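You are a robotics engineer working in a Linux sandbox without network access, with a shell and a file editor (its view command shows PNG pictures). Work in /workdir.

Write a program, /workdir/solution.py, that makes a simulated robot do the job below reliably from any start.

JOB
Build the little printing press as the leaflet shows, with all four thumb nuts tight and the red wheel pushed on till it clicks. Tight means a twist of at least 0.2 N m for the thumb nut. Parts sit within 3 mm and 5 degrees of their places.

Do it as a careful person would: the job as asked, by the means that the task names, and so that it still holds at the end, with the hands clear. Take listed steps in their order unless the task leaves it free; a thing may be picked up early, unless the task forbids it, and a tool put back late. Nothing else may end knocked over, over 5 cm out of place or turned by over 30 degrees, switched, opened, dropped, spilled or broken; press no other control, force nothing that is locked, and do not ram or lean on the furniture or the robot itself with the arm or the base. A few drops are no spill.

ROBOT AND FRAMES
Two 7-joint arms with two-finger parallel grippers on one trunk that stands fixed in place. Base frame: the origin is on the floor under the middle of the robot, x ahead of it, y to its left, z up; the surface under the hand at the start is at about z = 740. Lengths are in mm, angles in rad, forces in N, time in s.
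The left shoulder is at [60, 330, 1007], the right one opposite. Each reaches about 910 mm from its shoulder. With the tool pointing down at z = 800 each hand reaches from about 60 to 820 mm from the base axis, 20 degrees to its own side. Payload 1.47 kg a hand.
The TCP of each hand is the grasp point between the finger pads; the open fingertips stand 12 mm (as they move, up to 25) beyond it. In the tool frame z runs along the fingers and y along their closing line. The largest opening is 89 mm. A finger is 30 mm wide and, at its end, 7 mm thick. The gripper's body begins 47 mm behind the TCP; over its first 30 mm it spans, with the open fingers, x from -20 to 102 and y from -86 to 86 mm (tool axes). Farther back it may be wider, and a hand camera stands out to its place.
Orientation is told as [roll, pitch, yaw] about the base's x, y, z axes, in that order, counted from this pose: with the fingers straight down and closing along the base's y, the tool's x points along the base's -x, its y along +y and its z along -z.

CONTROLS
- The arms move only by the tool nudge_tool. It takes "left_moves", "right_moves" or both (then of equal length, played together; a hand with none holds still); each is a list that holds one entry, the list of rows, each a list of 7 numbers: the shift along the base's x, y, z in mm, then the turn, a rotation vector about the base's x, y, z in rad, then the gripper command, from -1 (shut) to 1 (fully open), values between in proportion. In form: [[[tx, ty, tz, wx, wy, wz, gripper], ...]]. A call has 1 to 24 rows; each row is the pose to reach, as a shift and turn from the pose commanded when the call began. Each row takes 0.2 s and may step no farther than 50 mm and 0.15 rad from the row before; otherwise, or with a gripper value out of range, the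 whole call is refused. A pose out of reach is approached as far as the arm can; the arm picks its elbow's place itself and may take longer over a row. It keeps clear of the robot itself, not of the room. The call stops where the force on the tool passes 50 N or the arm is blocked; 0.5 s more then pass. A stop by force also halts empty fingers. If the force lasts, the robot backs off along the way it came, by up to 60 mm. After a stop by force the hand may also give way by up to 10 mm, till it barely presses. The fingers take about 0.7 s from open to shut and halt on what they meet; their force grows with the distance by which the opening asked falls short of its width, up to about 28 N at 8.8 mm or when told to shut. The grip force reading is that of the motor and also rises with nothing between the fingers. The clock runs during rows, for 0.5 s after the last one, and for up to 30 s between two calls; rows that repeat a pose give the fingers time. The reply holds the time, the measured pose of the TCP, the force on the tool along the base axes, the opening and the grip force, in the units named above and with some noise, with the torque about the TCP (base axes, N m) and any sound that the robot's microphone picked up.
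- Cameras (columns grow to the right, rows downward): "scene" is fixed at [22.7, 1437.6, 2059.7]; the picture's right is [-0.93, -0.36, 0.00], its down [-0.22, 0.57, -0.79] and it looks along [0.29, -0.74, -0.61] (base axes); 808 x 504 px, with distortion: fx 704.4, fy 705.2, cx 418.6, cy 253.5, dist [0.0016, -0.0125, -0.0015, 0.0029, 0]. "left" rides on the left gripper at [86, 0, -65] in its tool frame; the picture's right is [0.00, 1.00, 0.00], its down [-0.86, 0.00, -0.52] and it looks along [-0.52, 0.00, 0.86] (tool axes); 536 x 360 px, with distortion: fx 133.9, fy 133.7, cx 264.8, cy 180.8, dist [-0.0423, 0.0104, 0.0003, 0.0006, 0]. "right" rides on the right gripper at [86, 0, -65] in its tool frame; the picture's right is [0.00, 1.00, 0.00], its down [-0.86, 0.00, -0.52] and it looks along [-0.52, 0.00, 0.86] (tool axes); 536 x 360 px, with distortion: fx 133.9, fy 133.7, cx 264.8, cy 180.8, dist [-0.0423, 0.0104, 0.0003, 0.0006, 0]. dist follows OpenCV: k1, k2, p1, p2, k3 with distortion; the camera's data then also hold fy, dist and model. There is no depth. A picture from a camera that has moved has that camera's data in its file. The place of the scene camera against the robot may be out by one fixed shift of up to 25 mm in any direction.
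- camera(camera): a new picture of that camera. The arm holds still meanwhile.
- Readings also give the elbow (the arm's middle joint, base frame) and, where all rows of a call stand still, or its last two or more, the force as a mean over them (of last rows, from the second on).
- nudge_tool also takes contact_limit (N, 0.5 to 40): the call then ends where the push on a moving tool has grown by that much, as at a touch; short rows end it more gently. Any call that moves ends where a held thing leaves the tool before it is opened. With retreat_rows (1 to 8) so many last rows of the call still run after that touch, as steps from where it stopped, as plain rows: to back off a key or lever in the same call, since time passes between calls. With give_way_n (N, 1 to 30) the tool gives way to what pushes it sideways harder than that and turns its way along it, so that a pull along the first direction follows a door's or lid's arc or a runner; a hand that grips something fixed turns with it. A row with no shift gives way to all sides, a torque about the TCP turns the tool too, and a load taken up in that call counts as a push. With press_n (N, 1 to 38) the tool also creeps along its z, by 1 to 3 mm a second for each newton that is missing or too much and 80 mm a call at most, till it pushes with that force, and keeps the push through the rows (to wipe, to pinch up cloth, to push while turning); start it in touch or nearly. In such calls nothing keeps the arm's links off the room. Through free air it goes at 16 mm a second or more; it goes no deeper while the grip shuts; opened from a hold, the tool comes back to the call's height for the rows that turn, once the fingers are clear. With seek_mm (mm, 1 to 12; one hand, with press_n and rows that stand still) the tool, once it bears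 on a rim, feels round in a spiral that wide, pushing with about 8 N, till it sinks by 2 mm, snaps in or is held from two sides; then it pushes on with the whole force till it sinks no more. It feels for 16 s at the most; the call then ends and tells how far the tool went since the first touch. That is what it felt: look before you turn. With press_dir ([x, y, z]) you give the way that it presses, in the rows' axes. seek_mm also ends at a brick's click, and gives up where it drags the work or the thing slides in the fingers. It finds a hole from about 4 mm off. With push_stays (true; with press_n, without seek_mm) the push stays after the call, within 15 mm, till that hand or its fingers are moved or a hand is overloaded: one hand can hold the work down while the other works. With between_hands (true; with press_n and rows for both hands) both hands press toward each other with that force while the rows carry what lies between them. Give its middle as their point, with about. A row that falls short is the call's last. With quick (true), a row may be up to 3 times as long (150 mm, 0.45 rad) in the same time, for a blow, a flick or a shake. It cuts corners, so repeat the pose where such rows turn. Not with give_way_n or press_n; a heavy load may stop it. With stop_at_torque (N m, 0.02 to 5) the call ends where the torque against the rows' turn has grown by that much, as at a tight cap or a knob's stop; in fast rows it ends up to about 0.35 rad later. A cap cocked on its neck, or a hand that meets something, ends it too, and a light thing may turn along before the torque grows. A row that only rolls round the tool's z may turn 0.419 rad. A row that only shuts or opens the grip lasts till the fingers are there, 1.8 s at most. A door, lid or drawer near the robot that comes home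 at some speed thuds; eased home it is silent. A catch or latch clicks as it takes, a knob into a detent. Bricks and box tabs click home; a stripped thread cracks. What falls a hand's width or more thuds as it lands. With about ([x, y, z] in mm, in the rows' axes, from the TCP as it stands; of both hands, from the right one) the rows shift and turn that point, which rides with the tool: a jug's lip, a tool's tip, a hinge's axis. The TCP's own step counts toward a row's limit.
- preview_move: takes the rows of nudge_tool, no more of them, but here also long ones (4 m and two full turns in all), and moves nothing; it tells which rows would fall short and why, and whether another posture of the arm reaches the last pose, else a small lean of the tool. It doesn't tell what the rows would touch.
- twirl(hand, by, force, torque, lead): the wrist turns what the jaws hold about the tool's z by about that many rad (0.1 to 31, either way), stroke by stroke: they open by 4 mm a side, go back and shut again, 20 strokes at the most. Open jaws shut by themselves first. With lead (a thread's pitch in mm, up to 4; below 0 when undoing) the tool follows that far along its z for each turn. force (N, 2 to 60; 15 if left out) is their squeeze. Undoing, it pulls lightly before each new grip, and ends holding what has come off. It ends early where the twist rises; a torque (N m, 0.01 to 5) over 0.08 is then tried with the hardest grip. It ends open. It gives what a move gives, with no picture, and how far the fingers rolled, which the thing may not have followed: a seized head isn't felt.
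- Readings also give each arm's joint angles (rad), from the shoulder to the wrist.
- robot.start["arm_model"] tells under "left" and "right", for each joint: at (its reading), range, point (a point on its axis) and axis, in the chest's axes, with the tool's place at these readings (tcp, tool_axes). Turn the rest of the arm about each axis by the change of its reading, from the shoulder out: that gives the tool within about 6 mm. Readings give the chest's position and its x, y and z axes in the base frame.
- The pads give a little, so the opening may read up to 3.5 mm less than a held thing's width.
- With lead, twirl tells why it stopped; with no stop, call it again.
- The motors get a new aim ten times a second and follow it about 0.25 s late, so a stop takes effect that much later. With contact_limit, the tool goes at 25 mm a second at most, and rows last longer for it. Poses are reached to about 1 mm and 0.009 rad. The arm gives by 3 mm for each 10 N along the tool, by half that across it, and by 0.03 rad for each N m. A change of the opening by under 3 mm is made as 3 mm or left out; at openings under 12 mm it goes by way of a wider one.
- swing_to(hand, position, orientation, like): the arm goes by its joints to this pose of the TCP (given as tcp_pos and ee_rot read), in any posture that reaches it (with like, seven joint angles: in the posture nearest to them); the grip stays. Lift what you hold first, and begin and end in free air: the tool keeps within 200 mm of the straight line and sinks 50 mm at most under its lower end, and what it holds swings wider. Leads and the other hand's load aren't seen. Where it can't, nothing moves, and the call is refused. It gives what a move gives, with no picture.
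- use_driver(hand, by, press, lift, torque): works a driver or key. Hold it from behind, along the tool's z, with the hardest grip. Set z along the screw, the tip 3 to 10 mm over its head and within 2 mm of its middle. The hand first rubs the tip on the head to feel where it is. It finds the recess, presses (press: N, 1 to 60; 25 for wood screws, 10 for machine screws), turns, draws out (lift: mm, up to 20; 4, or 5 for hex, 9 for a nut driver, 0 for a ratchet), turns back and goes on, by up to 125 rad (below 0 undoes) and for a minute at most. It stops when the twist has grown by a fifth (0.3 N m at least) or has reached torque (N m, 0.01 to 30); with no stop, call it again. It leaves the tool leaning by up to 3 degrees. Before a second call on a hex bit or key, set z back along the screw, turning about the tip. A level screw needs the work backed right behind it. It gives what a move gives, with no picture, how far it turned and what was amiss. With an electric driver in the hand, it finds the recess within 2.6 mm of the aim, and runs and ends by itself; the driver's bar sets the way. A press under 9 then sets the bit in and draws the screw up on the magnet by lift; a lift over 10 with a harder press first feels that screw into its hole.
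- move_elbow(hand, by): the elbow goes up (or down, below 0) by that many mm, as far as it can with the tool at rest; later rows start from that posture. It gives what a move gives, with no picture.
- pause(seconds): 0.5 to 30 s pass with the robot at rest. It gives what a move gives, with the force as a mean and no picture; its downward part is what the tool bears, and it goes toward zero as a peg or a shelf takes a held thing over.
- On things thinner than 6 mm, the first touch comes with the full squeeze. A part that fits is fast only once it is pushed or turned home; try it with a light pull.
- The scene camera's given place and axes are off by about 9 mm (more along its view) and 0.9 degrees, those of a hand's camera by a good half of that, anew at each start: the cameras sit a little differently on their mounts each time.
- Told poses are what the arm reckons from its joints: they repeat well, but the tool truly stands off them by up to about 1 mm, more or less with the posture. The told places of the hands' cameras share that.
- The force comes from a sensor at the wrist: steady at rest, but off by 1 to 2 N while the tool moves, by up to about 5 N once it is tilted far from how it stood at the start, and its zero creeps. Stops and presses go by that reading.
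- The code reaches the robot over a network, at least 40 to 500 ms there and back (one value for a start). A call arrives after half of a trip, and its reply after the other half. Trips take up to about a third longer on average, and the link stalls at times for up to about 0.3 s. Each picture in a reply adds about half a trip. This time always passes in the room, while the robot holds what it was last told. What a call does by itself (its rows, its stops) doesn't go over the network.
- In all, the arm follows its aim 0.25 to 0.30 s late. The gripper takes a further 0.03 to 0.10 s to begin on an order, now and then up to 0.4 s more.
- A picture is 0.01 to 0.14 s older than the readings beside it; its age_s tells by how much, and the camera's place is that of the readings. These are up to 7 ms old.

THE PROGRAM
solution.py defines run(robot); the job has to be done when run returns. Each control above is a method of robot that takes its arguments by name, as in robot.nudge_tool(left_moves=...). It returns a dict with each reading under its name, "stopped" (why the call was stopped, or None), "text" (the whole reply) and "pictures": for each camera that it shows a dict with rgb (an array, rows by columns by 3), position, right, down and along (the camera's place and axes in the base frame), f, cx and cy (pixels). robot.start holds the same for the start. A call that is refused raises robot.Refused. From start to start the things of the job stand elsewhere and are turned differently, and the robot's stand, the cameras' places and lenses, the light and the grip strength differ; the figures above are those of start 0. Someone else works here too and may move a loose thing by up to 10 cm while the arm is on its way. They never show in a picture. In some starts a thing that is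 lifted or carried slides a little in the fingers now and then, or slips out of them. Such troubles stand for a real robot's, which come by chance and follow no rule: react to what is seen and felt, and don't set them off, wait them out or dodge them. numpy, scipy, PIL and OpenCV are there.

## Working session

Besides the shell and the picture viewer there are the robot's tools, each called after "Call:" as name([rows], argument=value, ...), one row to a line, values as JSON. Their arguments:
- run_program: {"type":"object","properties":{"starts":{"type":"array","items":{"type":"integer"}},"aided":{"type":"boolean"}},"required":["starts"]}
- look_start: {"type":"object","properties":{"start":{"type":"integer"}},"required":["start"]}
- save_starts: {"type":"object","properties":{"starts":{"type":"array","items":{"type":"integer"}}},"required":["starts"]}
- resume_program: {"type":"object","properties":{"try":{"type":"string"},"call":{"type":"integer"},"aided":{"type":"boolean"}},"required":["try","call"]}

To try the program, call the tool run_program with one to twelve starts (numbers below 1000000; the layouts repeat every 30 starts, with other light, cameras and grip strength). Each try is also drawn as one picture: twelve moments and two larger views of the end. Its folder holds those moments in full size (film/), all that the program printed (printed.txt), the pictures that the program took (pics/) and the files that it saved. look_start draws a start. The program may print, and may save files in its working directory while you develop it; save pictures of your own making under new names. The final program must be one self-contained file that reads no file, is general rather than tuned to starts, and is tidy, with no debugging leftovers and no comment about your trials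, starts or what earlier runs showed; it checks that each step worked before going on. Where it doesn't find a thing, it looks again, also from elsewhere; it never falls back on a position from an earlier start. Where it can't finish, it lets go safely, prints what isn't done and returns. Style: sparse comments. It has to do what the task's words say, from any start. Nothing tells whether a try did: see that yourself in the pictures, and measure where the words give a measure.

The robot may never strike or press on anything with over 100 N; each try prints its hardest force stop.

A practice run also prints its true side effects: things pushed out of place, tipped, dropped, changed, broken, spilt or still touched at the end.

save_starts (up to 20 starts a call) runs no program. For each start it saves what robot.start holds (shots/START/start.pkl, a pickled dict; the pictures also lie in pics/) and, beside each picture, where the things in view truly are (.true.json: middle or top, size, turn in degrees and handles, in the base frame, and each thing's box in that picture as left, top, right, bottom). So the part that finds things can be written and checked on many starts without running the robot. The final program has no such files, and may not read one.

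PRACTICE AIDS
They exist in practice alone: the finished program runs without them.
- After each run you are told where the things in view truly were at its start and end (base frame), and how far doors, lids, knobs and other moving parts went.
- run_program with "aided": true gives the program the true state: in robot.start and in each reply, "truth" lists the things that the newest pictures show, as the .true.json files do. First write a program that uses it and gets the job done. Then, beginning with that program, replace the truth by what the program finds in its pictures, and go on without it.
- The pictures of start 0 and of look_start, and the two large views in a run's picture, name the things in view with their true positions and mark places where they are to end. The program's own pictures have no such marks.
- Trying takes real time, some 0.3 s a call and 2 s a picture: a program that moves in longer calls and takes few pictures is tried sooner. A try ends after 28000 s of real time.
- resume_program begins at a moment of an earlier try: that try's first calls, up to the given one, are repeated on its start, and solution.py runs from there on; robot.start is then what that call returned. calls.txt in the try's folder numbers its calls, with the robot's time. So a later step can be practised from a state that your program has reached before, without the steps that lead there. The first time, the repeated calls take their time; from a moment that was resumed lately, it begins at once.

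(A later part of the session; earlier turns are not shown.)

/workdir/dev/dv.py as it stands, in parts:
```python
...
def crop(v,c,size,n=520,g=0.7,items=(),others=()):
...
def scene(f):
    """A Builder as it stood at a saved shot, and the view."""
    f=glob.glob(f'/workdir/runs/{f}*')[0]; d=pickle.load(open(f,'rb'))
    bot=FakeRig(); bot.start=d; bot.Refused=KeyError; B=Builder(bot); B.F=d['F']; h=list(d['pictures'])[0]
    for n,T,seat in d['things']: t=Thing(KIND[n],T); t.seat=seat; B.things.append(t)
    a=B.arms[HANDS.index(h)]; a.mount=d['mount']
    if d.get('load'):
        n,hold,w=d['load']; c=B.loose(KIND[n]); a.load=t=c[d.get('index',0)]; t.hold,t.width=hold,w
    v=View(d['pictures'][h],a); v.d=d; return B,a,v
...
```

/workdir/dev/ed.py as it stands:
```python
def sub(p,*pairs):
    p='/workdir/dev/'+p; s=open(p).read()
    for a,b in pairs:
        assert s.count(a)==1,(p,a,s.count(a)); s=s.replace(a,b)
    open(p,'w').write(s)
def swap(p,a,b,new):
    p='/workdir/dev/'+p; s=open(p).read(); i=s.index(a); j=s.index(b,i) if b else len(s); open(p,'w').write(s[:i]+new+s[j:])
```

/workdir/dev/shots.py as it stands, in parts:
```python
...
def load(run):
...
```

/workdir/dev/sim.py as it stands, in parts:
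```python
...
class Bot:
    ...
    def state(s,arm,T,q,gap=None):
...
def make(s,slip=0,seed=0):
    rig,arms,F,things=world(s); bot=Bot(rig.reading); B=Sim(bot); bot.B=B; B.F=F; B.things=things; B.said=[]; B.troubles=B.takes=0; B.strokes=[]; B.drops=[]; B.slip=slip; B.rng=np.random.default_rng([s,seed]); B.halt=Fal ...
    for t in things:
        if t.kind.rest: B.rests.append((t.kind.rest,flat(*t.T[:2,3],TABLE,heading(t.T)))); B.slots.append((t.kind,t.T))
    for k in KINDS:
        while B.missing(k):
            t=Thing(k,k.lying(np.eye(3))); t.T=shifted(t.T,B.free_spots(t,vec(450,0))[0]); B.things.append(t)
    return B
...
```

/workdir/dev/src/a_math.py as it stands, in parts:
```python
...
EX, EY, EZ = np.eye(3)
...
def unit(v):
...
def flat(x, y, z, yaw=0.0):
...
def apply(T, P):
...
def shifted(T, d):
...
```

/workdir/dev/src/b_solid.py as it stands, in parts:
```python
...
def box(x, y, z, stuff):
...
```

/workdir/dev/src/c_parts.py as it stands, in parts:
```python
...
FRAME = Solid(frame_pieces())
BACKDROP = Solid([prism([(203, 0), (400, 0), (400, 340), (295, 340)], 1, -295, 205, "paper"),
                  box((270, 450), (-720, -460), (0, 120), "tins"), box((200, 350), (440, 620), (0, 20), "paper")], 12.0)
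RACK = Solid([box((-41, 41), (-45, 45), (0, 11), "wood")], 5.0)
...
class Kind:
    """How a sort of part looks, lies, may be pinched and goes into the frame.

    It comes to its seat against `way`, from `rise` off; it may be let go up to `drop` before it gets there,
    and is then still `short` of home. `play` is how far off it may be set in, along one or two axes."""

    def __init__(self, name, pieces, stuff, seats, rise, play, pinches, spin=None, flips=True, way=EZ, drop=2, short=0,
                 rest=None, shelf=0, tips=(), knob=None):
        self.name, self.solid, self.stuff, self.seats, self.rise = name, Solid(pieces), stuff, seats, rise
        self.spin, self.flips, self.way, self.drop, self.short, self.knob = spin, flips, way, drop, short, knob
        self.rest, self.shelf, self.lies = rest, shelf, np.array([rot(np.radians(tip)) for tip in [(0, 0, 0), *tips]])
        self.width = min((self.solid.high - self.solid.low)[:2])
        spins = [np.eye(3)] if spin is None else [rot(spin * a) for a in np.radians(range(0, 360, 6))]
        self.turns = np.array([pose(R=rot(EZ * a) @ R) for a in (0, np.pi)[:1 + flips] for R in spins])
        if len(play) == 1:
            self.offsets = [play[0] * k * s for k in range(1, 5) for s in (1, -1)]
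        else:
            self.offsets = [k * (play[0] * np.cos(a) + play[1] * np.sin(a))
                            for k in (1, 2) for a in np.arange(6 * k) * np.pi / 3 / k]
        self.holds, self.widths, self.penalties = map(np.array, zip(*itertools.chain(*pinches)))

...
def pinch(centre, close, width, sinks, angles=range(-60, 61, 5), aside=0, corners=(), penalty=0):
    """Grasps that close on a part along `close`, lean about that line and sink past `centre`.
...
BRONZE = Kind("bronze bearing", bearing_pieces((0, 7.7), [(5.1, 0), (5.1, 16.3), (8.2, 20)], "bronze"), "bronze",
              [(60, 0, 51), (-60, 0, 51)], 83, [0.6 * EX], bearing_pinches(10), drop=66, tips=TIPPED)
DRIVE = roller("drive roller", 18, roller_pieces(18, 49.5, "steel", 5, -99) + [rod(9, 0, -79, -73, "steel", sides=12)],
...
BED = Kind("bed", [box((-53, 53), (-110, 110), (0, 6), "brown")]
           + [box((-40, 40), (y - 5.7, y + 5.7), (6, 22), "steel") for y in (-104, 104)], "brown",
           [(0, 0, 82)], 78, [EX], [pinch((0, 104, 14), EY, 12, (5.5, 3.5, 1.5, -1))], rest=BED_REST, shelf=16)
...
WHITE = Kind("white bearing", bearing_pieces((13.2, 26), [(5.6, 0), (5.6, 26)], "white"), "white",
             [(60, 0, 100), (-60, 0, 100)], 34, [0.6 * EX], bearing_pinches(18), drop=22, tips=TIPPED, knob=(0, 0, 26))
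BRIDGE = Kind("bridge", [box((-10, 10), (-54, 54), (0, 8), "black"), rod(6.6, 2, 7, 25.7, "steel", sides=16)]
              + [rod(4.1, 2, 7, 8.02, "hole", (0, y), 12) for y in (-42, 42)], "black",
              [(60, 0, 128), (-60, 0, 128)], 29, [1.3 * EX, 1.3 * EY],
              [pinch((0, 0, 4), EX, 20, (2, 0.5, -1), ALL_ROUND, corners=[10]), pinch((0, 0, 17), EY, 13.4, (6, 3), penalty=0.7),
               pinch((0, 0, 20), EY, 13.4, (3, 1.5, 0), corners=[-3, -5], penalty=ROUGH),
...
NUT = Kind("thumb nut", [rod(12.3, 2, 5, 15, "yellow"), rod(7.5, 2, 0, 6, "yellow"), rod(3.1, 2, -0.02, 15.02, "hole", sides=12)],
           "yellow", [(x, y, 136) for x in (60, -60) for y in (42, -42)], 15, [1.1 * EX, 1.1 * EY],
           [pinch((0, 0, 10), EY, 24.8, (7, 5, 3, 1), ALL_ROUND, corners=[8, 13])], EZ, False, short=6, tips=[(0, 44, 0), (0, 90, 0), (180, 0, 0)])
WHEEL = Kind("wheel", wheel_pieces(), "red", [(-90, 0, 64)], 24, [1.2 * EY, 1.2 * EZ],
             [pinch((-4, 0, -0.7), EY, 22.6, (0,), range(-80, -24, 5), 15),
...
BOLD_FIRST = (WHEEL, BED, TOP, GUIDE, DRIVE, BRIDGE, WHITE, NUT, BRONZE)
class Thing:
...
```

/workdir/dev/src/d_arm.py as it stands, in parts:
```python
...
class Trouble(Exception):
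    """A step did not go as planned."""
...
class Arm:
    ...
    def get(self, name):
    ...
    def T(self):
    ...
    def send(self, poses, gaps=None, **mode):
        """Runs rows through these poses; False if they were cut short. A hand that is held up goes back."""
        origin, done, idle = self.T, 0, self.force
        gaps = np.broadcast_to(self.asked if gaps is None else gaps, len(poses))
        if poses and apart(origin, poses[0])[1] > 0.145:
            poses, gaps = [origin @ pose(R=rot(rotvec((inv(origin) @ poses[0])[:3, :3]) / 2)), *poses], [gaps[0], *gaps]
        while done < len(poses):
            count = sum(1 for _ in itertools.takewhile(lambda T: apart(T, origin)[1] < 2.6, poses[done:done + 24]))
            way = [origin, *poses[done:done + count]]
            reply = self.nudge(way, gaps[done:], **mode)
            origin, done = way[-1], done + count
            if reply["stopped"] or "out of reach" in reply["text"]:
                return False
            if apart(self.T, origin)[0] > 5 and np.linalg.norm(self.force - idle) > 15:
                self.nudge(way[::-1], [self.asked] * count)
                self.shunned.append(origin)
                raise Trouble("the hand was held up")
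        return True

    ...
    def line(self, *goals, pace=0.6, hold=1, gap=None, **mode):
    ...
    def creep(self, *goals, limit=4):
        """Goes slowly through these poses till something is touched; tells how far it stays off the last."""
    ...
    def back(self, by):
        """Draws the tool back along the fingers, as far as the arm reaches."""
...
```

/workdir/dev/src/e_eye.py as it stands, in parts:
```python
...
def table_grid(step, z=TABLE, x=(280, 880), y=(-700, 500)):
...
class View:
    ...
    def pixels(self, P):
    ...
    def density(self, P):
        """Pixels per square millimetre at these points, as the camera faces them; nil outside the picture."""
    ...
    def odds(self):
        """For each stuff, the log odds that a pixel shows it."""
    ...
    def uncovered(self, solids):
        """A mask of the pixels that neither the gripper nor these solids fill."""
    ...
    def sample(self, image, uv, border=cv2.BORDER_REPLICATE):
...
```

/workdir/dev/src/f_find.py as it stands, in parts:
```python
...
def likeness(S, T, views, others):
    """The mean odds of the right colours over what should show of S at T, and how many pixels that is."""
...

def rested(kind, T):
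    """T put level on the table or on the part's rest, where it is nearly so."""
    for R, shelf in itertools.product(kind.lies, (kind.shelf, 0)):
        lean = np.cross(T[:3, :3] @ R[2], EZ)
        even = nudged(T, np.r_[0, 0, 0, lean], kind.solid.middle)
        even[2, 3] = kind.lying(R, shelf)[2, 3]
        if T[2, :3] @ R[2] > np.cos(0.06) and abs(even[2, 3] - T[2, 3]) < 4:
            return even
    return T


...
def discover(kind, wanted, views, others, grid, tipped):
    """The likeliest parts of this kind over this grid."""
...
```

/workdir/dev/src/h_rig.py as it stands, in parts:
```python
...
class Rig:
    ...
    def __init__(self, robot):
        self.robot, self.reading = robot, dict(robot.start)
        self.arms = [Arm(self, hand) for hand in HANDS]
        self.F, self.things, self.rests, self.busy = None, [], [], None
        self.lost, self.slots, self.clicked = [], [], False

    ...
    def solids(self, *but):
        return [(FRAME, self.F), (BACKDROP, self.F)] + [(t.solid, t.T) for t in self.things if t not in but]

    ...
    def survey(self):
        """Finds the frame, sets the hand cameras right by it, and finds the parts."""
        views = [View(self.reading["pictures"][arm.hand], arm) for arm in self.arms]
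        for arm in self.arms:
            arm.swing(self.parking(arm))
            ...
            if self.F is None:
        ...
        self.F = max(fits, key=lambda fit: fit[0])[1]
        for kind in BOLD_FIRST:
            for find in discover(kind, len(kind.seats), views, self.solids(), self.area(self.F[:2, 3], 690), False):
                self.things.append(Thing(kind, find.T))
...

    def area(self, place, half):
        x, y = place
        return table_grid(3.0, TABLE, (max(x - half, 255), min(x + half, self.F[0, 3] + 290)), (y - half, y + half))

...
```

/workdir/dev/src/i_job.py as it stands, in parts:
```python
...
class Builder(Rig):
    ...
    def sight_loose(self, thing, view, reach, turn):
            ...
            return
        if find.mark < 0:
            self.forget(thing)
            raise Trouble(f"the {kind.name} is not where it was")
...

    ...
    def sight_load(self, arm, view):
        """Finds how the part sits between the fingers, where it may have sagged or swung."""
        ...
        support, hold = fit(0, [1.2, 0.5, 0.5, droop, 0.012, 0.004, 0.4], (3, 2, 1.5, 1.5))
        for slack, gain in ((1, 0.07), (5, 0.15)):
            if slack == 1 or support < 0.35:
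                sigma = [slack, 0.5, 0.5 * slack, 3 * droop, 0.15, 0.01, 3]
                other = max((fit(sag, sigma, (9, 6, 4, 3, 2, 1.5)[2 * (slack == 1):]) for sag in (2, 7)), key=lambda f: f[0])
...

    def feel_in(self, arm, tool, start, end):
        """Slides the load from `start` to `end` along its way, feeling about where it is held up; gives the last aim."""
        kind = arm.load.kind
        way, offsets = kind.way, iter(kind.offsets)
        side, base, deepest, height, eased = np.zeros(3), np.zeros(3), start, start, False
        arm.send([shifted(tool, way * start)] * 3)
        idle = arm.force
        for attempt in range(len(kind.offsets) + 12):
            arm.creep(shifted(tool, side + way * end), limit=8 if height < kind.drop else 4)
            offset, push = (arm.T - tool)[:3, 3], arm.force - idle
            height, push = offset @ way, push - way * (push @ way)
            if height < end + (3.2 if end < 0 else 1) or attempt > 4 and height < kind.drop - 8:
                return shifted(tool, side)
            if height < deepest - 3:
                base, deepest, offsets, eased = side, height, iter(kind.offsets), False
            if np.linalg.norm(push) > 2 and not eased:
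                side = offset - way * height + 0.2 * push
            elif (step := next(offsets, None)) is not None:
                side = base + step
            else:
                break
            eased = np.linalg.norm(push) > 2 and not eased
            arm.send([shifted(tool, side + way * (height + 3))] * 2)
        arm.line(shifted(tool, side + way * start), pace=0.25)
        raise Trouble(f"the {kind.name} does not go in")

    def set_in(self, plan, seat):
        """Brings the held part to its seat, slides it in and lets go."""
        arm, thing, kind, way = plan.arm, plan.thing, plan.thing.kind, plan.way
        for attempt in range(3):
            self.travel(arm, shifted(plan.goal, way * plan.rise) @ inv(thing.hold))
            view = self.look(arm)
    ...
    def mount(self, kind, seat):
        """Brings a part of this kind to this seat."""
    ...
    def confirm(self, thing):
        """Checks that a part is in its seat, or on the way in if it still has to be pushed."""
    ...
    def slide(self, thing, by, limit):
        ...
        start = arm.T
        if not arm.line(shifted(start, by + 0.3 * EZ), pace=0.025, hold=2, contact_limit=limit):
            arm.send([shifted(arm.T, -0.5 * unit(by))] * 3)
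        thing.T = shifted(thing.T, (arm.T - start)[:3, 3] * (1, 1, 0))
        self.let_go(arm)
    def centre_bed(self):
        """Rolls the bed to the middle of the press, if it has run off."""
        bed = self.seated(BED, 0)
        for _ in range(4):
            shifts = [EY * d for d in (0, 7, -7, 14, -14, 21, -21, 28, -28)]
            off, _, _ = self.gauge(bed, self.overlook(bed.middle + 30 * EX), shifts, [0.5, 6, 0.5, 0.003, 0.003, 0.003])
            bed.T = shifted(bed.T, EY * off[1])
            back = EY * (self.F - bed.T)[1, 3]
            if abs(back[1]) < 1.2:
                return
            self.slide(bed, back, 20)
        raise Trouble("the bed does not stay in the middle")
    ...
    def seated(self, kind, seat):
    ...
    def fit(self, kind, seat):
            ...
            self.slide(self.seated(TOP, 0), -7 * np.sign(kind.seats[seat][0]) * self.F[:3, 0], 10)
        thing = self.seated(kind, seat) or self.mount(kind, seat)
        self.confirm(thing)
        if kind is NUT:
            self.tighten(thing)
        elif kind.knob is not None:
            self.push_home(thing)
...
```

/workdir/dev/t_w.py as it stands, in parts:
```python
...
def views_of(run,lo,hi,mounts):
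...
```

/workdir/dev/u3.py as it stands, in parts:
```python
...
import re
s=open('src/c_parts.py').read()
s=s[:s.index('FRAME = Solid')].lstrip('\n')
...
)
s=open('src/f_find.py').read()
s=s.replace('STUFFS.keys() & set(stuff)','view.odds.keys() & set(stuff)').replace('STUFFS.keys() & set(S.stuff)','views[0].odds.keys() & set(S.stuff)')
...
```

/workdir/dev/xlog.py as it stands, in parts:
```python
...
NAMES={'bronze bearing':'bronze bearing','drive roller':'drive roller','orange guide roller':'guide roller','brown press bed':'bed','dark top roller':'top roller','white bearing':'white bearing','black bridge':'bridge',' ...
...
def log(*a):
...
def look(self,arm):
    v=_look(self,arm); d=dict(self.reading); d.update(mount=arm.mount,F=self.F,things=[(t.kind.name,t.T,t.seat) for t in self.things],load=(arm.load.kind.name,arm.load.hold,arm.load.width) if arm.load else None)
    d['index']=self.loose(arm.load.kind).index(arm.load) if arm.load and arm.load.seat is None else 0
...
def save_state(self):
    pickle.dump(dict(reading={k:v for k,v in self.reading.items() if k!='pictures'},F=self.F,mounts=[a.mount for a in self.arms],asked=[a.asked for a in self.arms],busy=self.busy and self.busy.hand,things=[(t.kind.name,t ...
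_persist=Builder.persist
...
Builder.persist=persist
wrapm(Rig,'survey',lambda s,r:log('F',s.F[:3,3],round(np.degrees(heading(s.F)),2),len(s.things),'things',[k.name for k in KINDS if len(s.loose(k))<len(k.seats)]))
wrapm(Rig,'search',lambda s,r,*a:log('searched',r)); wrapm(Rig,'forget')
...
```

View /workdir/pics/a.png

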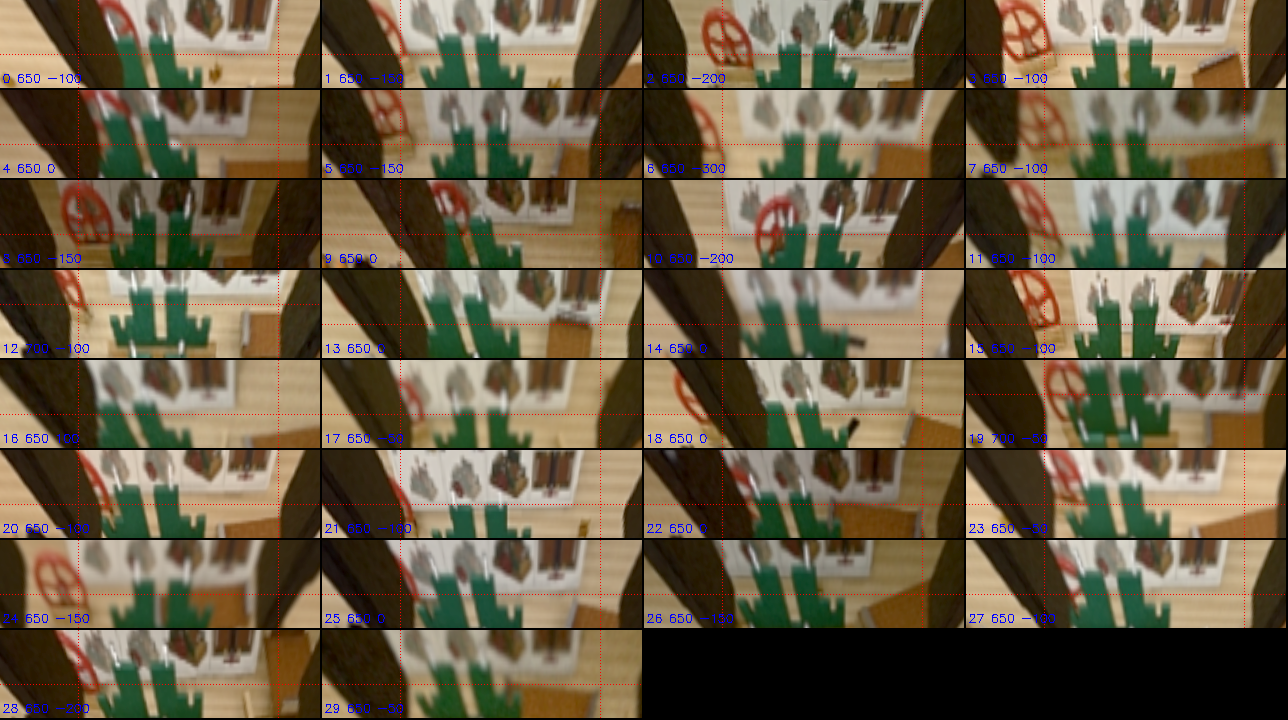

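```bash
cd /workdir/runs; for s in 63 74; do grep -B4 -A2 "passed its limit" 026_start$s/log.txt | cut -c1-420; echo; done; awk '$1>=35 && $1<=75' 026_start79/log.txt | cut -c1-130 | head -24; awk '$1>=185 && $1<=206' 026_start68/log.txt | cut -c1-130| head -16;  awk '$1>=440 && $1<=452' 026_start85/log.txt | cut -c1-130; awk '$1>=500 && $1<=550' 026_start68/log.txt | cut -c1-130
```

```text
 297    798   take <right bridge@[ 459. -202.  753.] w20.0 gap44 d0 [  4.   3. 136.]->[ 5. -0. 90.]>
 299    804     swing left
 303    812     examine 0.55 [ 0.3  0.1  0.2 -0.  -0.   0. ] truth-est [-0.2 -0.6  0.4]
 304    819     creep [ 0.1 -0.6  0.5] [ 0.2  0.1 -0.2] 
 305    820     .. nudge_tool stop= stopped in row 1 (right hand): the force on the tool passed its limit at 50 N (the readings are from after the stop); the commanded pose is now the measured one heard= None  [('right', array([ 461., -203.,  772.]), array([-1., -0.,  4.]))]
 306    823     !! Trouble the bridge slipped
 306    823 put_back right

 661   1862 frame [0.8 0.5 0.4]
 661   1862 gauge [ 4.1 -0.4  1.3] 0.5 2.9 truth-est [ 3.7 -0.6 -0. ]
 661   1862 push_home wheel@[557.  -0. 804.]
 661   1862   push left [   0.  -45. -180.]
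 663   1870   .. nudge_tool stop= stopped in row 11 (left hand): the force on the tool passed its limit at 50 N (the readings are from after the stop); the commanded pose is now the measured one heard= None  [('left', array([530.,  16., 803.]), array([-2.,  2.,  1.]))]
 663   1870   !! Trouble the hand was held up
 664   1870 frame [0.7 0.5 0.3]

  35     76     creep [-0.2  0.1 -0.2] [-0.1  0.   0.2] 
  37     79     held gap 18.9 truth-est [-0.1 -1.  28.2]
  37     79   set_in <right bronze bearing@[ 632. -232.  750.] w18.7 gap43 d36 [  30.  -18. -121.]->[ 35.  -0. -90.]> 0
  40     85     load 0.59 [-2.8  0.4 -0.6 -0.1 -5.6  0.2] truth-est [-0.6 -0.2  1.3]
  40     85     frame [ 0.1 -0.3 -0.7]
  43     90     creep [ 0.4 -0.4 39.2] [-0.1 -0.8  0.9] STOP
  45     93     creep [-0.3  0.9 39.3] [0.  0.2 1. ] STOP
  47     96     creep [ 0.6 -1.  35.9] [-0.4 -1.1  1.4] STOP
  49     98     creep [ 0.4 -0.6 36.2] [ 0.7 -0.5 -0.2] STOP
  51    101     creep [-0.4 -0.7 33.9] [ 0.3 -2.5 -1.1] STOP
  53    104     creep [ 0.6 -1.4 35.3] [ 1.3 -0.5 -1.9] STOP
  55    107     creep [-0.2  0.4 35.2] [-3.2 -2.1  0.6] STOP
  57    109     creep [-0.4  0.3 38. ] [ 0.2  1.1 -0.7] STOP
  59    112     creep [-0.1  1.9 39.2] [-0.1 -0.4  1. ] STOP
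  61    115     creep [-0.4  1.  38.9] [-0.1  1.9  1. ] STOP
  63    118     creep [ 0.5 -1.5 41.9] [ 1.5 -0.4  0.6] STOP
  65    121     creep [-0.7  0.9 38.9] [0.  0.1 1.1] STOP
  67    123     creep [-0.9 -0.5 38.6] [-1.  -1.2  1.8] STOP
  69    126     creep [ 0.1  0.3 38.6] [ 1.1 -0.6  0.5] STOP
  71    129     creep [ 0.3  1.1 38.7] [0.1 1.6 0.6] STOP
  74    131     load 0.46 [-0.3  0.1 -0.1  0.   0.  -0. ] truth-est [-0.3  0.6  2.1]
  74    131     frame [ 0.  -0.6 -0.6]
 186    408     creep [-0. -0.  9.] [ 0.  -0.1  0.7] STOP
 188    410     creep [ 0.6 -0.1  9.1] [ 0.  -0.3  0.3] STOP
 190    413     creep [ 0.2 -0.3  9.1] [-0.4 -0.2  0.7] STOP
 192    416     creep [ 0.5 -0.2  8.9] [ 0.1 -0.5  0.2] STOP
 194    418     creep [-0.5  0.3  9.1] [-0.4 -0.2  0.6] STOP
 197    421     load 0.76 [-0.6 -0.2 -0.2  0.  -0.  -0. ] truth-est [0.7 0.3 0.9]
 197    421     frame [ 0.  -0.2 -0.3]
 200    426     creep [ 0.1 -0.5  3.2] [-0.1 -0.8  0.2] STOP
 202    429     creep [-0.3 -0.2  0.8] [-0.2  0.2  0.5] 
 205    433 frame [ 0.1  0.1 -0.3]
 205    433 gauge [ 0.4 -0.  -0.4] 0.72 2.5 truth-est [ 0.5 -0.7  0. ]
 205    433 push_home white bearing@[ 710. -149.  853.]
 205    433   push right [   0.   -5. -180.]
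 440   1289     examine 0.29 [-0.2  0.1  0.1 -0.   0.  -0. ] truth-est [ 0.1  0.5 -0.4]
 441   1295     creep [-0.3  0.2  0.4] [ 0.2 -0.1  0. ] 
 443   1298     held gap 24.9 truth-est [ 0.1 -0.5 27.6]
 443   1298   set_in <left thumb nut@[836. 261. 747.] w24.8 gap35 d0 [-18. -17. 134.]->[  15.  -20. -144.]> 3
 447   1307     load 0.61 [ -4.8   0.3   1.2  -0.  -10.2   0. ] truth-est [1.4 0.7 2.9]
 447   1307     frame [ 0.3 -0.2  0.1]
 450   1313     creep [ 0.1 -0.2  8.8] [-0.1  0.4  1.1] STOP
 452   1316     creep [0.4 0.3 8.8] [0.  0.2 0.6] STOP
 547   1530   !! Trouble the thumb nut does not get tight
 548   1530 frame [ 0.3 -0.1 -0.2]
 548   1530 gauge [-1.1  0.8 -4.6] 0.77 2.5 truth-est [-0.4  0.9 -4.4]
 548   1530 tighten thumb nut@[ 590. -193.  890.]
 548   1530   stroke right 19 [  0.  -0. -96.]
 550   1534   creep [-0.6 -0.1 -0.3] [-0.1 -0.2  0.3] 
```

```bash
cd /workdir/dev; export OMP_NUM_THREADS=1 OPENBLAS_NUM_THREADS=1; awk '$1>=166 && $1<=185' ../runs/026_start68/log.txt | cut -c1-150| head -14; awk '$1>=170 && $1<=204' ../runs/026_start81/log.txt | cut -c1-150| head -22
cat > t_l.py <<'E'
from dv import *
ims=[]
for f in sys.argv[1:]:
    B,arm,v=scene(f); t=arm.load; h0=t.hold; others=B.solids(t)
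    s=B.sight_load(arm,v); c=apply(arm.T@h0,t.solid.middle)
    for h in (h0,t.hold):
        print(f,round(s,2),likeness(t.solid,arm.T@h,[v],others)); ims.append(crop(v,c,70,330,items=[(t.solid,arm.T@h)],others=others))
cv2.imwrite('/workdir/pics/a.png',np.hstack(ims)[...,::-1])
E
python t_l.py 026_start79/shot_0040 026_start85/shot_0447
```

```text
 166    370   slid [ -4.7  -0.4 108. ] truth-est [ 1.2 -0.3  0.1]
 166    370 mount white bearing 0
 166    370   take <right white bearing@[ 550. -607.  753.] w18.7 gap43 d19 [ -0.  -0. -60.]->[ -0.  -0. -90.]>
 169    377     examine 0.56 [-0.2  0.4 -0.2 -0.   0.   1.2] truth-est [ 0.7 -0.7  0.3]
 170    382     creep [ 0.5 -0.2 -0.5] [0.1 0.  0.3] 
 172    386     held gap 18.9 truth-est [-0.3 -0.7 28.3]
 172    386   set_in <right white bearing@[ 550. -606.  753.] w18.7 gap43 d19 [ -0.  -0. -59.]->[ -0.  -0. -90.]> 0
 175    393     load 0.76 [-0.4 -0.2  0.2  0.  -0.1 -0. ] truth-est [ 0.  -0.2  0. ]
 175    393     frame [ 0.1 -0.  -0.5]
 178    397     creep [ 0.5 -0.   9.3] [0.  0.3 0.6] STOP
 180    400     creep [-0.2 -0.1  8.3] [0.3 0.3 0.3] STOP
 182    402     creep [0.1 0.7 9. ] [ 0.1 -0.2  0.3] STOP
 184    405     creep [0.6 0.3 9.1] [-0.5  0.2  0.5] STOP
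 172    410     examine 0.61 [ 0.5 -0.3 -0.2  0.  -0.  -0.6] truth-est [-0.6  1.1  0.4]
 173    416     creep [ 0.  -0.6  0.4] [ 0.3 -0.7  0.3] 
 175    420     held gap 18.8 truth-est [-0.6  0.1 28.4]
 175    420   set_in <right white bearing@[ 516. -349.  753.] w18.7 gap43 d19 [  1.   5. 165.]->[ 5.  0. 90.]> 0
 178    427     load 0.65 [-0.6 -0.2 -0.1 -0.  -0.   0. ] truth-est [-0.   0.6  0.3]
 178    427     frame [ 0.3 -0.6  0.1]
 181    432     creep [-0.2  0.4  8.6] [-0.4 -0.9  0.6] STOP
 183    435     creep [ 0.4 -0.3  8.8] [-0.4  0.2  1. ] STOP
 185    438     creep [ 0.6 -0.5  7.7] [ 0.9 -0.1 -0.3] STOP
 187    441     creep [0.1 0.4 8.6] [-0.1  0.3  0.8] STOP
 189    444     creep [0.3 0.2 8.5] [-0.1 -0.3  0. ] STOP
 191    447     creep [ 0.3 -0.2  8.7] [-0.1  0.   0.7] STOP
 193    450     creep [-0.1  0.1  8.7] [ 0.3 -0.4  0.5] STOP
 195    453     creep [ 0.3 -0.5  8.4] [-0.3 -0.2  0.8] STOP
 197    456     creep [-0.5  0.3  8.6] [-0.2 -0.4  0.3] STOP
 200    459     load 0.66 [-0.1 -0.1 -0.1 -0.  -0.   0. ] truth-est [-0.9  0.3  0.8]
 200    459     frame [ 0.3 -0.5  0.1]
 203    464     creep [0.1 0.2 0. ] [-0.7  2.9  0.6] 
026_start79/shot_0040 0.59 (np.float64(1.5127500643580236), np.float64(576.8412811917603))
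026_start79/shot_0040 0.59 (np.float64(1.6618642958942953), np.float64(519.7350333348778))
026_start85/shot_0447 0.61 (np.float64(2.442102899548698), np.float64(728.0899941187672))
026_start85/shot_0447 0.61 (np.float64(2.3929934733964964), np.float64(631.7664205089138))
```

View /workdir/pics/a.png

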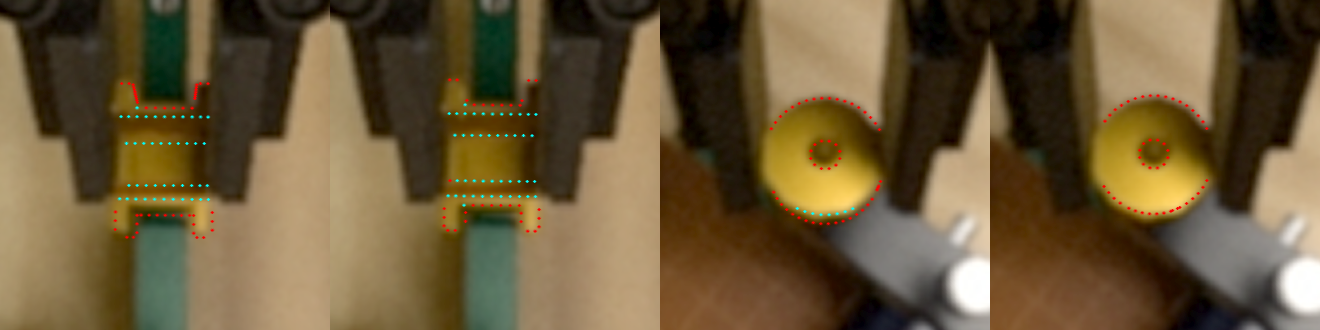

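```bash
cd /workdir/runs; python - <<'E'
import glob,re
for f in sorted(glob.glob('0[12]*_start*/log.txt')):
    if f<'019': continue
    last='';first=False
    for l in open(f):
        if ' set_in ' in l or ' take ' in l: last=re.sub(r'@\[.*?\]','',l.split('<')[-1]).strip()[:70]; first=True
        if ' load ' in l and first:
            first=False; v=[float(x) for x in re.findall(r'-?\d+\.?\d*',l.split('load')[1])]
            if max(map(abs,v[1:4]))>2 or max(map(abs,v[4:7]))>2.5 or len(v)>7 and max(map(abs,v[7:10]))>2: print(f[:11],l.split()[0],last,v)
E
```

```text
019_start12 241 right thumb nut w24.8 gap49 d0 [  6.  14. -25.]->[   5.  -14. -162.]>  [0.74, -5.4, 0.0, 3.1, 0.0, -7.3, 0.0, 3.9, 0.9, 4.3]
019_start12 454 right thumb nut w24.8 gap49 d0 [ -8.  -5. 123.]->[  -0.  -10. -180.]>  [0.71, -7.0, -0.1, 5.0, -0.0, -9.2, -0.0, 5.7, -0.2, 6.5]
019_start12 594 right thumb nut w24.8 gap49 d0 [  4.   9. -22.]->[  -0.  -10. -180.]>  [0.67, -7.6, 0.1, 4.7, 0.0, -6.3, 0.0, 5.2, -0.2, 5.8]
019_start12 734 right thumb nut w24.8 gap49 d0 [  4.   9. -24.]->[  -0.  -10. -180.]>  [0.66, -7.1, -0.2, 3.9, 0.0, -7.3, -0.0, 5.5, -0.7, 5.5]
019_start2/ 302 right white bearing w18.7 gap43 d19 [14. -6. 66.]->[15.  0. 90.]> 1 [0.8, -1.1, 0.6, 0.0, -0.0, 0.1, 0.1, 2.1, -0.8, -0.0]
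019_start2/ 325 right bridge w20 gap44 d0 [ -0.  -0. 137.]->[ -0.   0. -90.]> 0 [0.56, 0.4, 0.3, 4.2, -0.1, 0.1, 0.3, 0.8, -1.4, -0.1]
019_start22 388 left thumb nut w24.8 gap49 d0 [ 29.   7. -77.]->[-60.   0. -90.]> 2 [0.12, -0.6, -0.1, -0.1, 0.0, 0.0, -0.0, 0.4, -4.9, -2.4]
019_start9/ 68 right bronze bearing w18.7 gap43 d2 [  0.  -0. -27.]->[  0.  -0. -90.] [0.73, 11.3, 0.6, 0.8, -0.0, 2.1, 0.0, -0.3, 0.5, 0.4]
019_start9/ 140 right bed w12 gap36 d0 [ 3.  1. 93.]->[   0.   -5. -180.]> 0 [0.63, 2.7, 0.3, -0.0, -1.0, -0.2, 0.2, 0.2, 0.3, 1.2]
019_start9/ 415 left thumb nut w24.8 gap49 d0 [ 0. -0. 11.]->[ 0. -0.  0.]> 2 [0.66, -10.9, -0.1, 7.9, 0.0, -8.4, 0.0, -10.6, -0.1, 8.2]
021_start30 39 right guide roller w18 gap28 d0 [ 11. -38.  16.]->[  0. -35. 171.]> [0.28, 0.8, -0.1, 0.2, -0.0, 0.2, -0.0, 1.4, 0.2, -3.6]
021_start32 115 right drive roller w36 gap60 d0 [  6.  -5. 175.]->[   0.   -5. -180.]> [0.52, -0.3, 0.7, 1.7, -0.0, 2.7, 0.0, -0.4, -0.3, 0.3]
021_start32 508 left thumb nut w24.8 gap49 d0 [-26. -31. 140.]->[-15. -48. -18.]> 3 [0.33, 1.6, 0.1, 7.5, -0.1, -14.3, 0.1, -1.5, -0.3, 6.3]
021_start42 104 left guide roller w18 gap42 d0 [ 3. -4. 33.]->[-6. -5.  0.]> 0 [0.65, -0.2, 0.4, 3.1, 0.0, 1.2, 0.2, -0.5, 0.2, 1.4]
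021_start42 136 right bed w12 gap36 d0 [ -0. -15. 180.]->[ -0. -15. 180.]> 0 [0.64, -1.4, 0.1, 5.9, 1.8, -0.1, -0.1, 0.1, 0.7, 0.5]
021_start42 437 right white bearing w30 gap54 d19 [  7.   7. -43.]->[ -0. -10. 180.]>  [0.61, -1.5, 0.3, 3.8, -0.2, -1.5, 0.1, -0.3, 1.0, -0.1]
021_start42 944 right white bearing w30 gap54 d19 [   2.  -10. -166.]->[ -0. -10. 180. [0.62, -2.5, 0.1, 1.2, -0.1, -5.0, 0.0, 0.1, 0.2, 0.0]
022_start30 37 right guide roller w18 gap42 d0 [  12.  -43. -164.]->[-11. -26. -25.]> [0.64, -0.4, 0.6, 3.0, -0.2, -2.3, 0.1, 1.3, -1.0, 0.3]
022_start30 91 right thumb nut w24.8 gap49 d0 [ -1.  -5. 167.]->[  0.  -5. 180.]> [0.76, -0.6, -0.7, 5.1, -0.0, -1.3, 0.0, -0.3, -0.6, -0.8]
022_start30 145 left drive roller w36 gap60 d0 [ 1. -5. 16.]->[-12.  -5.   0.]> 0 [0.53, 0.4, 0.1, 1.3, 0.0, -4.5, 0.1, -0.2, -0.6, 0.6]
022_start30 197 right bed w12 gap36 d0 [   0.   -0. -176.]->[ -0.   0. 180.]> 0 [0.45, 2.6, -0.3, 6.0, -1.2, 0.4, 0.4, -0.8, -0.5, -1.4]
022_start36 565 left thumb nut w24.8 gap49 d0 [-10. -39. 165.]->[-32. -24. 126.]> 3 [0.6, -2.5, 0.3, -0.2, 0.0, -5.6, -0.0, 1.2, -0.8, 0.9]
026_start68 476 left thumb nut w24.8 gap49 d0 [  8. -34.  13.]->[ -34.    7. -102.]> 3 [0.53, -0.1, -0.1, -0.0, -0.0, 0.1, 0.0, 0.3, 2.6, -0.8]
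026_start70 116 left guide roller w18 gap42 d0 [  0.   5. 179.]->[-12.  -5.   1.]> 0 [0.68, -0.7, 0.0, 3.3, 0.1, 1.3, 0.0, -0.2, -0.2, 0.8]
026_start74 630 left wheel w22.6 gap47 d0 [  3. -25.   6.]->[ -0. -25.  -0.]> 0 [0.51, -0.0, 0.2, 3.0, 0.0, 10.6, -0.0, -0.4, -0.3, -1.1]
026_start79 40 right bronze bearing w18.7 gap43 d36 [  30.  -18. -121.]->[ 35.  -0. - [0.59, -2.8, 0.4, -0.6, -0.1, -5.6, 0.2, -0.6, -0.2, 1.3]
026_start85 447 left thumb nut w24.8 gap35 d0 [-18. -17. 134.]->[  15.  -20. -144.]> 3 [0.61, -4.8, 0.3, 1.2, -0.0, -10.2, 0.0, 1.4, 0.7, 2.9]
```

```bash
cd /workdir/dev; export OMP_NUM_THREADS=1 OPENBLAS_NUM_THREADS=1
python - <<'E'
from ed import *
sub('src/d_arm.py',("np.linalg.norm(self.force - idle) > 15:","np.linalg.norm(self.force) > np.linalg.norm(idle) + 12:"))
sub('src/c_parts.py',("pinch((0, 0, 4), EX, 20, (2, 0.5, -1)","pinch((0, 0, 4), EX, 20, (1, 0, -1)"),
("""`play` is how far off it may be set in, along one or two axes.""","""`play` holds the one or two axes along which it may have to be felt in."""),
("""        if len(play) == 1:
            self.offsets = [play[0] * k * s for k in range(1, 5) for s in (1, -1)]
        else:
            self.offsets = [k * (play[0] * np.cos(a) + play[1] * np.sin(a))
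                            for k in (1, 2) for a in np.arange(6 * k) * np.pi / 3 / k]
""","""        if len(play) == 1:
            self.rub = np.interp(np.arange(20), (0, 5, 15, 19), (0, 1, -1, 0))[:, None] * play[0]
        else:
            share = np.sqrt(np.arange(44) / 43)[:, None]
            self.rub = share * (np.cos(19 * share) * play[0] + np.sin(19 * share) * play[1])
"""),
("83, [0.6 * EX]","83, [EX]"),("34, [0.6 * EX]","34, [EX]"),("[1.3 * EX, 1.3 * EY]","[EX, EY]"),("[1.1 * EX, 1.1 * EY]","[EX, EY]"),("[1.2 * EY, 1.2 * EZ]","[EY, EZ]"))
swap('src/i_job.py',"    def feel_in(self","    def set_in(self",'''    def feel_in(self, arm, tool, start, end):
        """Slides the load from `start` to `end` along its way; where it is held up, it is rubbed about till it drops in."""
        kind, way = arm.load.kind, arm.load.kind.way
        arm.send([shifted(tool, way * start)] * 3)
        idle, side, deepest = arm.force, np.zeros(3), np.inf

        def bearing():
            """The height, the place to the side at which the load would be free, and the push from the side."""
            offset, push = (arm.T - tool)[:3, 3], arm.force - idle
            push -= way * (push @ way)
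            return offset @ way, offset - way * (offset @ way) + 0.15 * push, np.linalg.norm(push)

        for attempt in range(10):
            arm.creep(shifted(tool, side + way * end), limit=8 if deepest < kind.drop else 4)
            height, free, push = bearing()
            if height < end + (3.2 if end < 0 else 1) or attempt > 3 and height < kind.drop - 8:
                return shifted(tool, side)
            if height < deepest - 2.5:
                base, deepest, widths = free, height, [2, 3, 2.5, 4]
            if push > 2.5 and np.linalg.norm(free - side) > 0.3:
                arm.send([shifted(tool, free + way * (height + 2))] * 2)
                side = free
            elif widths:
                arm.send([shifted(tool, base + d + way * (height - 1.5)) for d in widths.pop(0) * kind.rub], contact_limit=9)
                side = bearing()[1]
            else:
                break
        arm.line(shifted(tool, side + way * start), pace=0.25)
        raise Trouble(f"the {kind.name} does not go in")

''')
sub('src/i_job.py',("""        for slack, gain in ((1, 0.07), (5, 0.15)):""","""        for slack, swing, gain in ((1, 0.015, 0.07), (5, 0.15, 0.15)):"""),
("sigma = [slack, 0.5, 0.5 * slack, 3 * droop, 0.15, 0.01, 3]","sigma = [slack, 0.5, 0.5 * slack, 3 * droop, swing, 0.01, 3]"),
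("        if find.mark < 0:\n            self.forget","        if find.score < 0.5 or find.support < 0.12:\n            self.forget"),
("""        if not arm.line(shifted(start, by + 0.3 * EZ), pace=0.025, hold=2, contact_limit=limit):
            arm.send([shifted(arm.T, -0.5 * unit(by))] * 3)
""","""        for _ in range(4):
            left = by + 0.3 * EZ - (arm.T - start)[:3, 3]
            if left @ unit(by) < 0.4:
                break
            if not arm.line(shifted(arm.T, left), pace=0.025, hold=2, contact_limit=limit):
                arm.send([shifted(arm.T, -0.5 * unit(by))] * 3)
                break
"""),
("if abs(back[1]) < 1.2:","if abs(back[1]) < 1.5:"),
("""        thing = self.seated(kind, seat) or self.mount(kind, seat)
        self.confirm(thing)
        if kind is NUT:""","""        thing = self.seated(kind, seat) or self.mount(kind, seat)
        self.confirm(thing)
        if kind is BED:
            self.centre_bed()
        elif kind is NUT:"""))
sub('src/f_find.py',("def rested(kind, T):",'''def find_leaflet(F, views):
    """Where the leaflet stands: the table shows up to its foot."""
    grid, bare, seen = apply(F, table_grid(3.0, 0, (110, 290), (-200, 120))), 0.0, 1e-9
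    for view in views:
        uv = view.pixels(grid)
        weight = view.density(grid) * view.sample(view.uncovered([(FRAME, F)]), uv)
        bare, seen = bare + weight * view.sample(view.odds["table"], uv), seen + weight
    return F @ flat(110 + 3 * np.cumsum(np.median(bare / seen, 1)).argmax(), 0, 0)


def rested(kind, T):'''))
E
cat > t_leaf3.py <<'E'
from t_w import *
import os
for run in sorted(glob.glob('/workdir/runs/02[26]_*')):
    run=os.path.basename(run); f=sorted(glob.glob(f'/workdir/runs/{run}/state_*'))[0]; n=int(f[-8:-4]); d=pickle.load(open(f,'rb'))
    V=views_of(run,0,n,d['mounts']); print(run,int(run[9:])%30,len(V),(find_leaflet(d['F'],V)-d['F'])[0,3].round())
E
python t_leaf3.py
```

```text
022_start30 0 11 224.0
022_start31 1 11 218.0
022_start36 6 11 215.0
022_start42 12 11 227.0
022_start48 18 12 215.0
022_start58 28 12 209.0
026_start63 3 11 221.0
026_start65 5 11 206.0
026_start68 8 11 197.0
026_start70 10 12 212.0
026_start74 14 12 227.0
026_start79 19 12 170.0
026_start81 21 11 215.0
026_start85 25 12 206.0
```

```bash
cd /workdir/dev; export OMP_NUM_THREADS=1 OPENBLAS_NUM_THREADS=1
python - <<'E'
from ed import *
sub('src/c_parts.py',("[(203, 0), (400, 0), (400, 340), (295, 340)]","[(-6, 0), (190, 0), (190, 340), (86, 340)]"),("box((270, 450),","box((55, 245),"),("box((200, 350),","box((-15, 145),"))
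sub('src/f_find.py',('"""Where the leaflet stands: the table','"""How far behind the frame the leaflet stands: the table'),("return F @ flat(110 + 3 * np.cumsum(np.median(bare / seen, 1)).argmax(), 0, 0)","return 110 + 3 * np.cumsum(np.median(bare / seen, 1)).argmax()"))
sub('src/h_rig.py',("        self.lost, self.slots, self.clicked = [], [], False","        self.lost, self.slots, self.clicked, self.depth = [], [], False, 200"),
("(BACKDROP, self.F)]","(BACKDROP, self.F @ flat(self.depth, 0, 0))]"),
("        for kind in BOLD_FIRST:\n            for find in discover(kind, len(","        self.depth = find_leaflet(self.F, views)\n        for kind in BOLD_FIRST:\n            for find in discover(kind, len("),
("min(x + half, self.F[0, 3] + 290)","min(x + half, self.F[0, 3] + self.depth + 80)"))
sub('xlog.py',("d.update(mount=arm.mount,","d.update(mount=arm.mount,depth=self.depth,"),("F=self.F,mounts=","F=self.F,depth=self.depth,mounts="),("len(s.things),'things'","s.depth,len(s.things),'things'"))
sub('dv.py',("B=Builder(bot); B.F=d['F']; h=","B=Builder(bot); B.depth=d.get('depth',210); B.F=d['F']; h="),("B=Builder(bot); B.F=d['F']\n","B=Builder(bot); B.depth=d.get('depth',210); B.F=d['F']\n"))
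sub('sim.py',("B.F=F; B.things","B.F=F; B.depth={19:170}.get(s,210); B.things"),("    def feel_in(","    def centre_bed(s): pass\n    def feel_in("))
E
cat > t_mark.py <<'E'
from t_w import *
import os
for run in sorted(glob.glob('/workdir/runs/02[26]_*'))[int(sys.argv[1])::2]:
    run=os.path.basename(run); f=sorted(glob.glob(f'/workdir/runs/{run}/state_*'))[0]; n=int(f[-8:-4]); B=state(f'{run}/state_{n:04d}')
    V=views_of(run,0,n,[a.mount for a in B.arms]); B.depth=find_leaflet(B.F,V); B.things=[]; out=[]
    truth={tuple(t['centre']):NAMES.get(t['name']) for v in V for t in v.d['truth']}
    for kind in BOLD_FIRST:
        fs=discover(kind,len(kind.seats)+1,V,B.solids(),B.area(B.F[:2,3],690),False)
        ok=[any(n==kind.name and np.linalg.norm(np.array(c)-apply(x.T,kind.solid.middle))<12 for c,n in truth.items()) for x in fs]
        for x,o in zip(fs,ok):
            if o: B.things.append(Thing(kind,x.T))
        out.append(kind.name[:3]+' '+('%.2f'%min(x.mark for x,o in zip(fs,ok) if o) if any(ok) else '-')+('!'*(len(kind.seats)-sum(ok)))+''.join(' F%.2f'%x.mark for x,o in zip(fs,ok) if not o))
    print(run[4:],' | '.join(out),flush=True)
E
(python t_mark.py 0 > o0.txt 2>&1 &  python t_mark.py 1 > o1.txt 2>&1; wait); cat o0.txt o1.txt
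```

```text
start30 whe 0.35 | bed 0.43 | top 0.54 | gui 0.43 | dri 0.44 | bri 0.51 | whi 0.42 | thu 0.48 | bro 0.44
start36 whe 0.24 | bed 0.36 | top 0.48 | gui 0.29 | dri 0.25 | bri 0.39 | whi 0.30 | thu 0.32 | bro 0.29
start48 whe 0.32 | bed 0.50 | top 0.47 | gui 0.33 | dri 0.37 | bri 0.51 | whi 0.44 | thu 0.50 F0.07 | bro 0.58
start63 whe 0.32 | bed 0.57 | top 0.49 | gui 0.32 | dri 0.38 | bri 0.57 | whi 0.43 | thu 0.51 | bro 0.48
start68 whe 0.24 | bed 0.42 | top 0.51 | gui 0.44 | dri 0.40 F0.17 | bri 0.48 | whi 0.41 F0.17 | thu 0.39 | bro 0.36
start74 whe 0.33 | bed 0.49 | top 0.53 | gui 0.42 | dri 0.38 | bri 0.53 | whi 0.47 | thu 0.55 | bro 0.50
start81 whe 0.36 | bed 0.45 | top 0.51 | gui 0.34 | dri 0.38 | bri 0.49 | whi 0.44 | thu 0.45 F0.02 | bro 0.51
start31 whe 0.30 | bed 0.32 | top 0.48 | gui 0.41 | dri 0.42 | bri 0.37 | whi 0.34 | thu 0.39 | bro 0.35
start42 whe 0.29 | bed 0.40 | top 0.36 F0.14 | gui 0.45 | dri 0.32 | bri 0.38 | whi 0.34 | thu 0.23 | bro 0.31 F0.06
start58 whe 0.22 | bed 0.47 | top 0.44 | gui 0.31 | dri 0.36 | bri 0.47 | whi 0.41 | thu 0.42 | bro 0.26 F0.00
start65 whe 0.27 | bed 0.42 | top 0.45 | gui 0.34 | dri 0.39 | bri 0.47 | whi 0.46 | thu 0.45 F0.05 | bro 0.47
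start70 whe 0.32 | bed 0.47 | top 0.47 | gui 0.39 | dri 0.41 | bri 0.50 | whi 0.43 | thu 0.41 | bro 0.31
start79 whe 0.40 | bed 0.40 | top 0.58 F0.19 | gui 0.34 | dri 0.35 F0.19 | bri 0.49 | whi 0.33 F0.08 | thu 0.32 | bro 0.42
start85 whe 0.25 | bed 0.41 | top 0.49 | gui 0.37 | dri 0.38 | bri 0.42 | whi 0.39 F0.01 | thu 0.22 | bro 0.36
```

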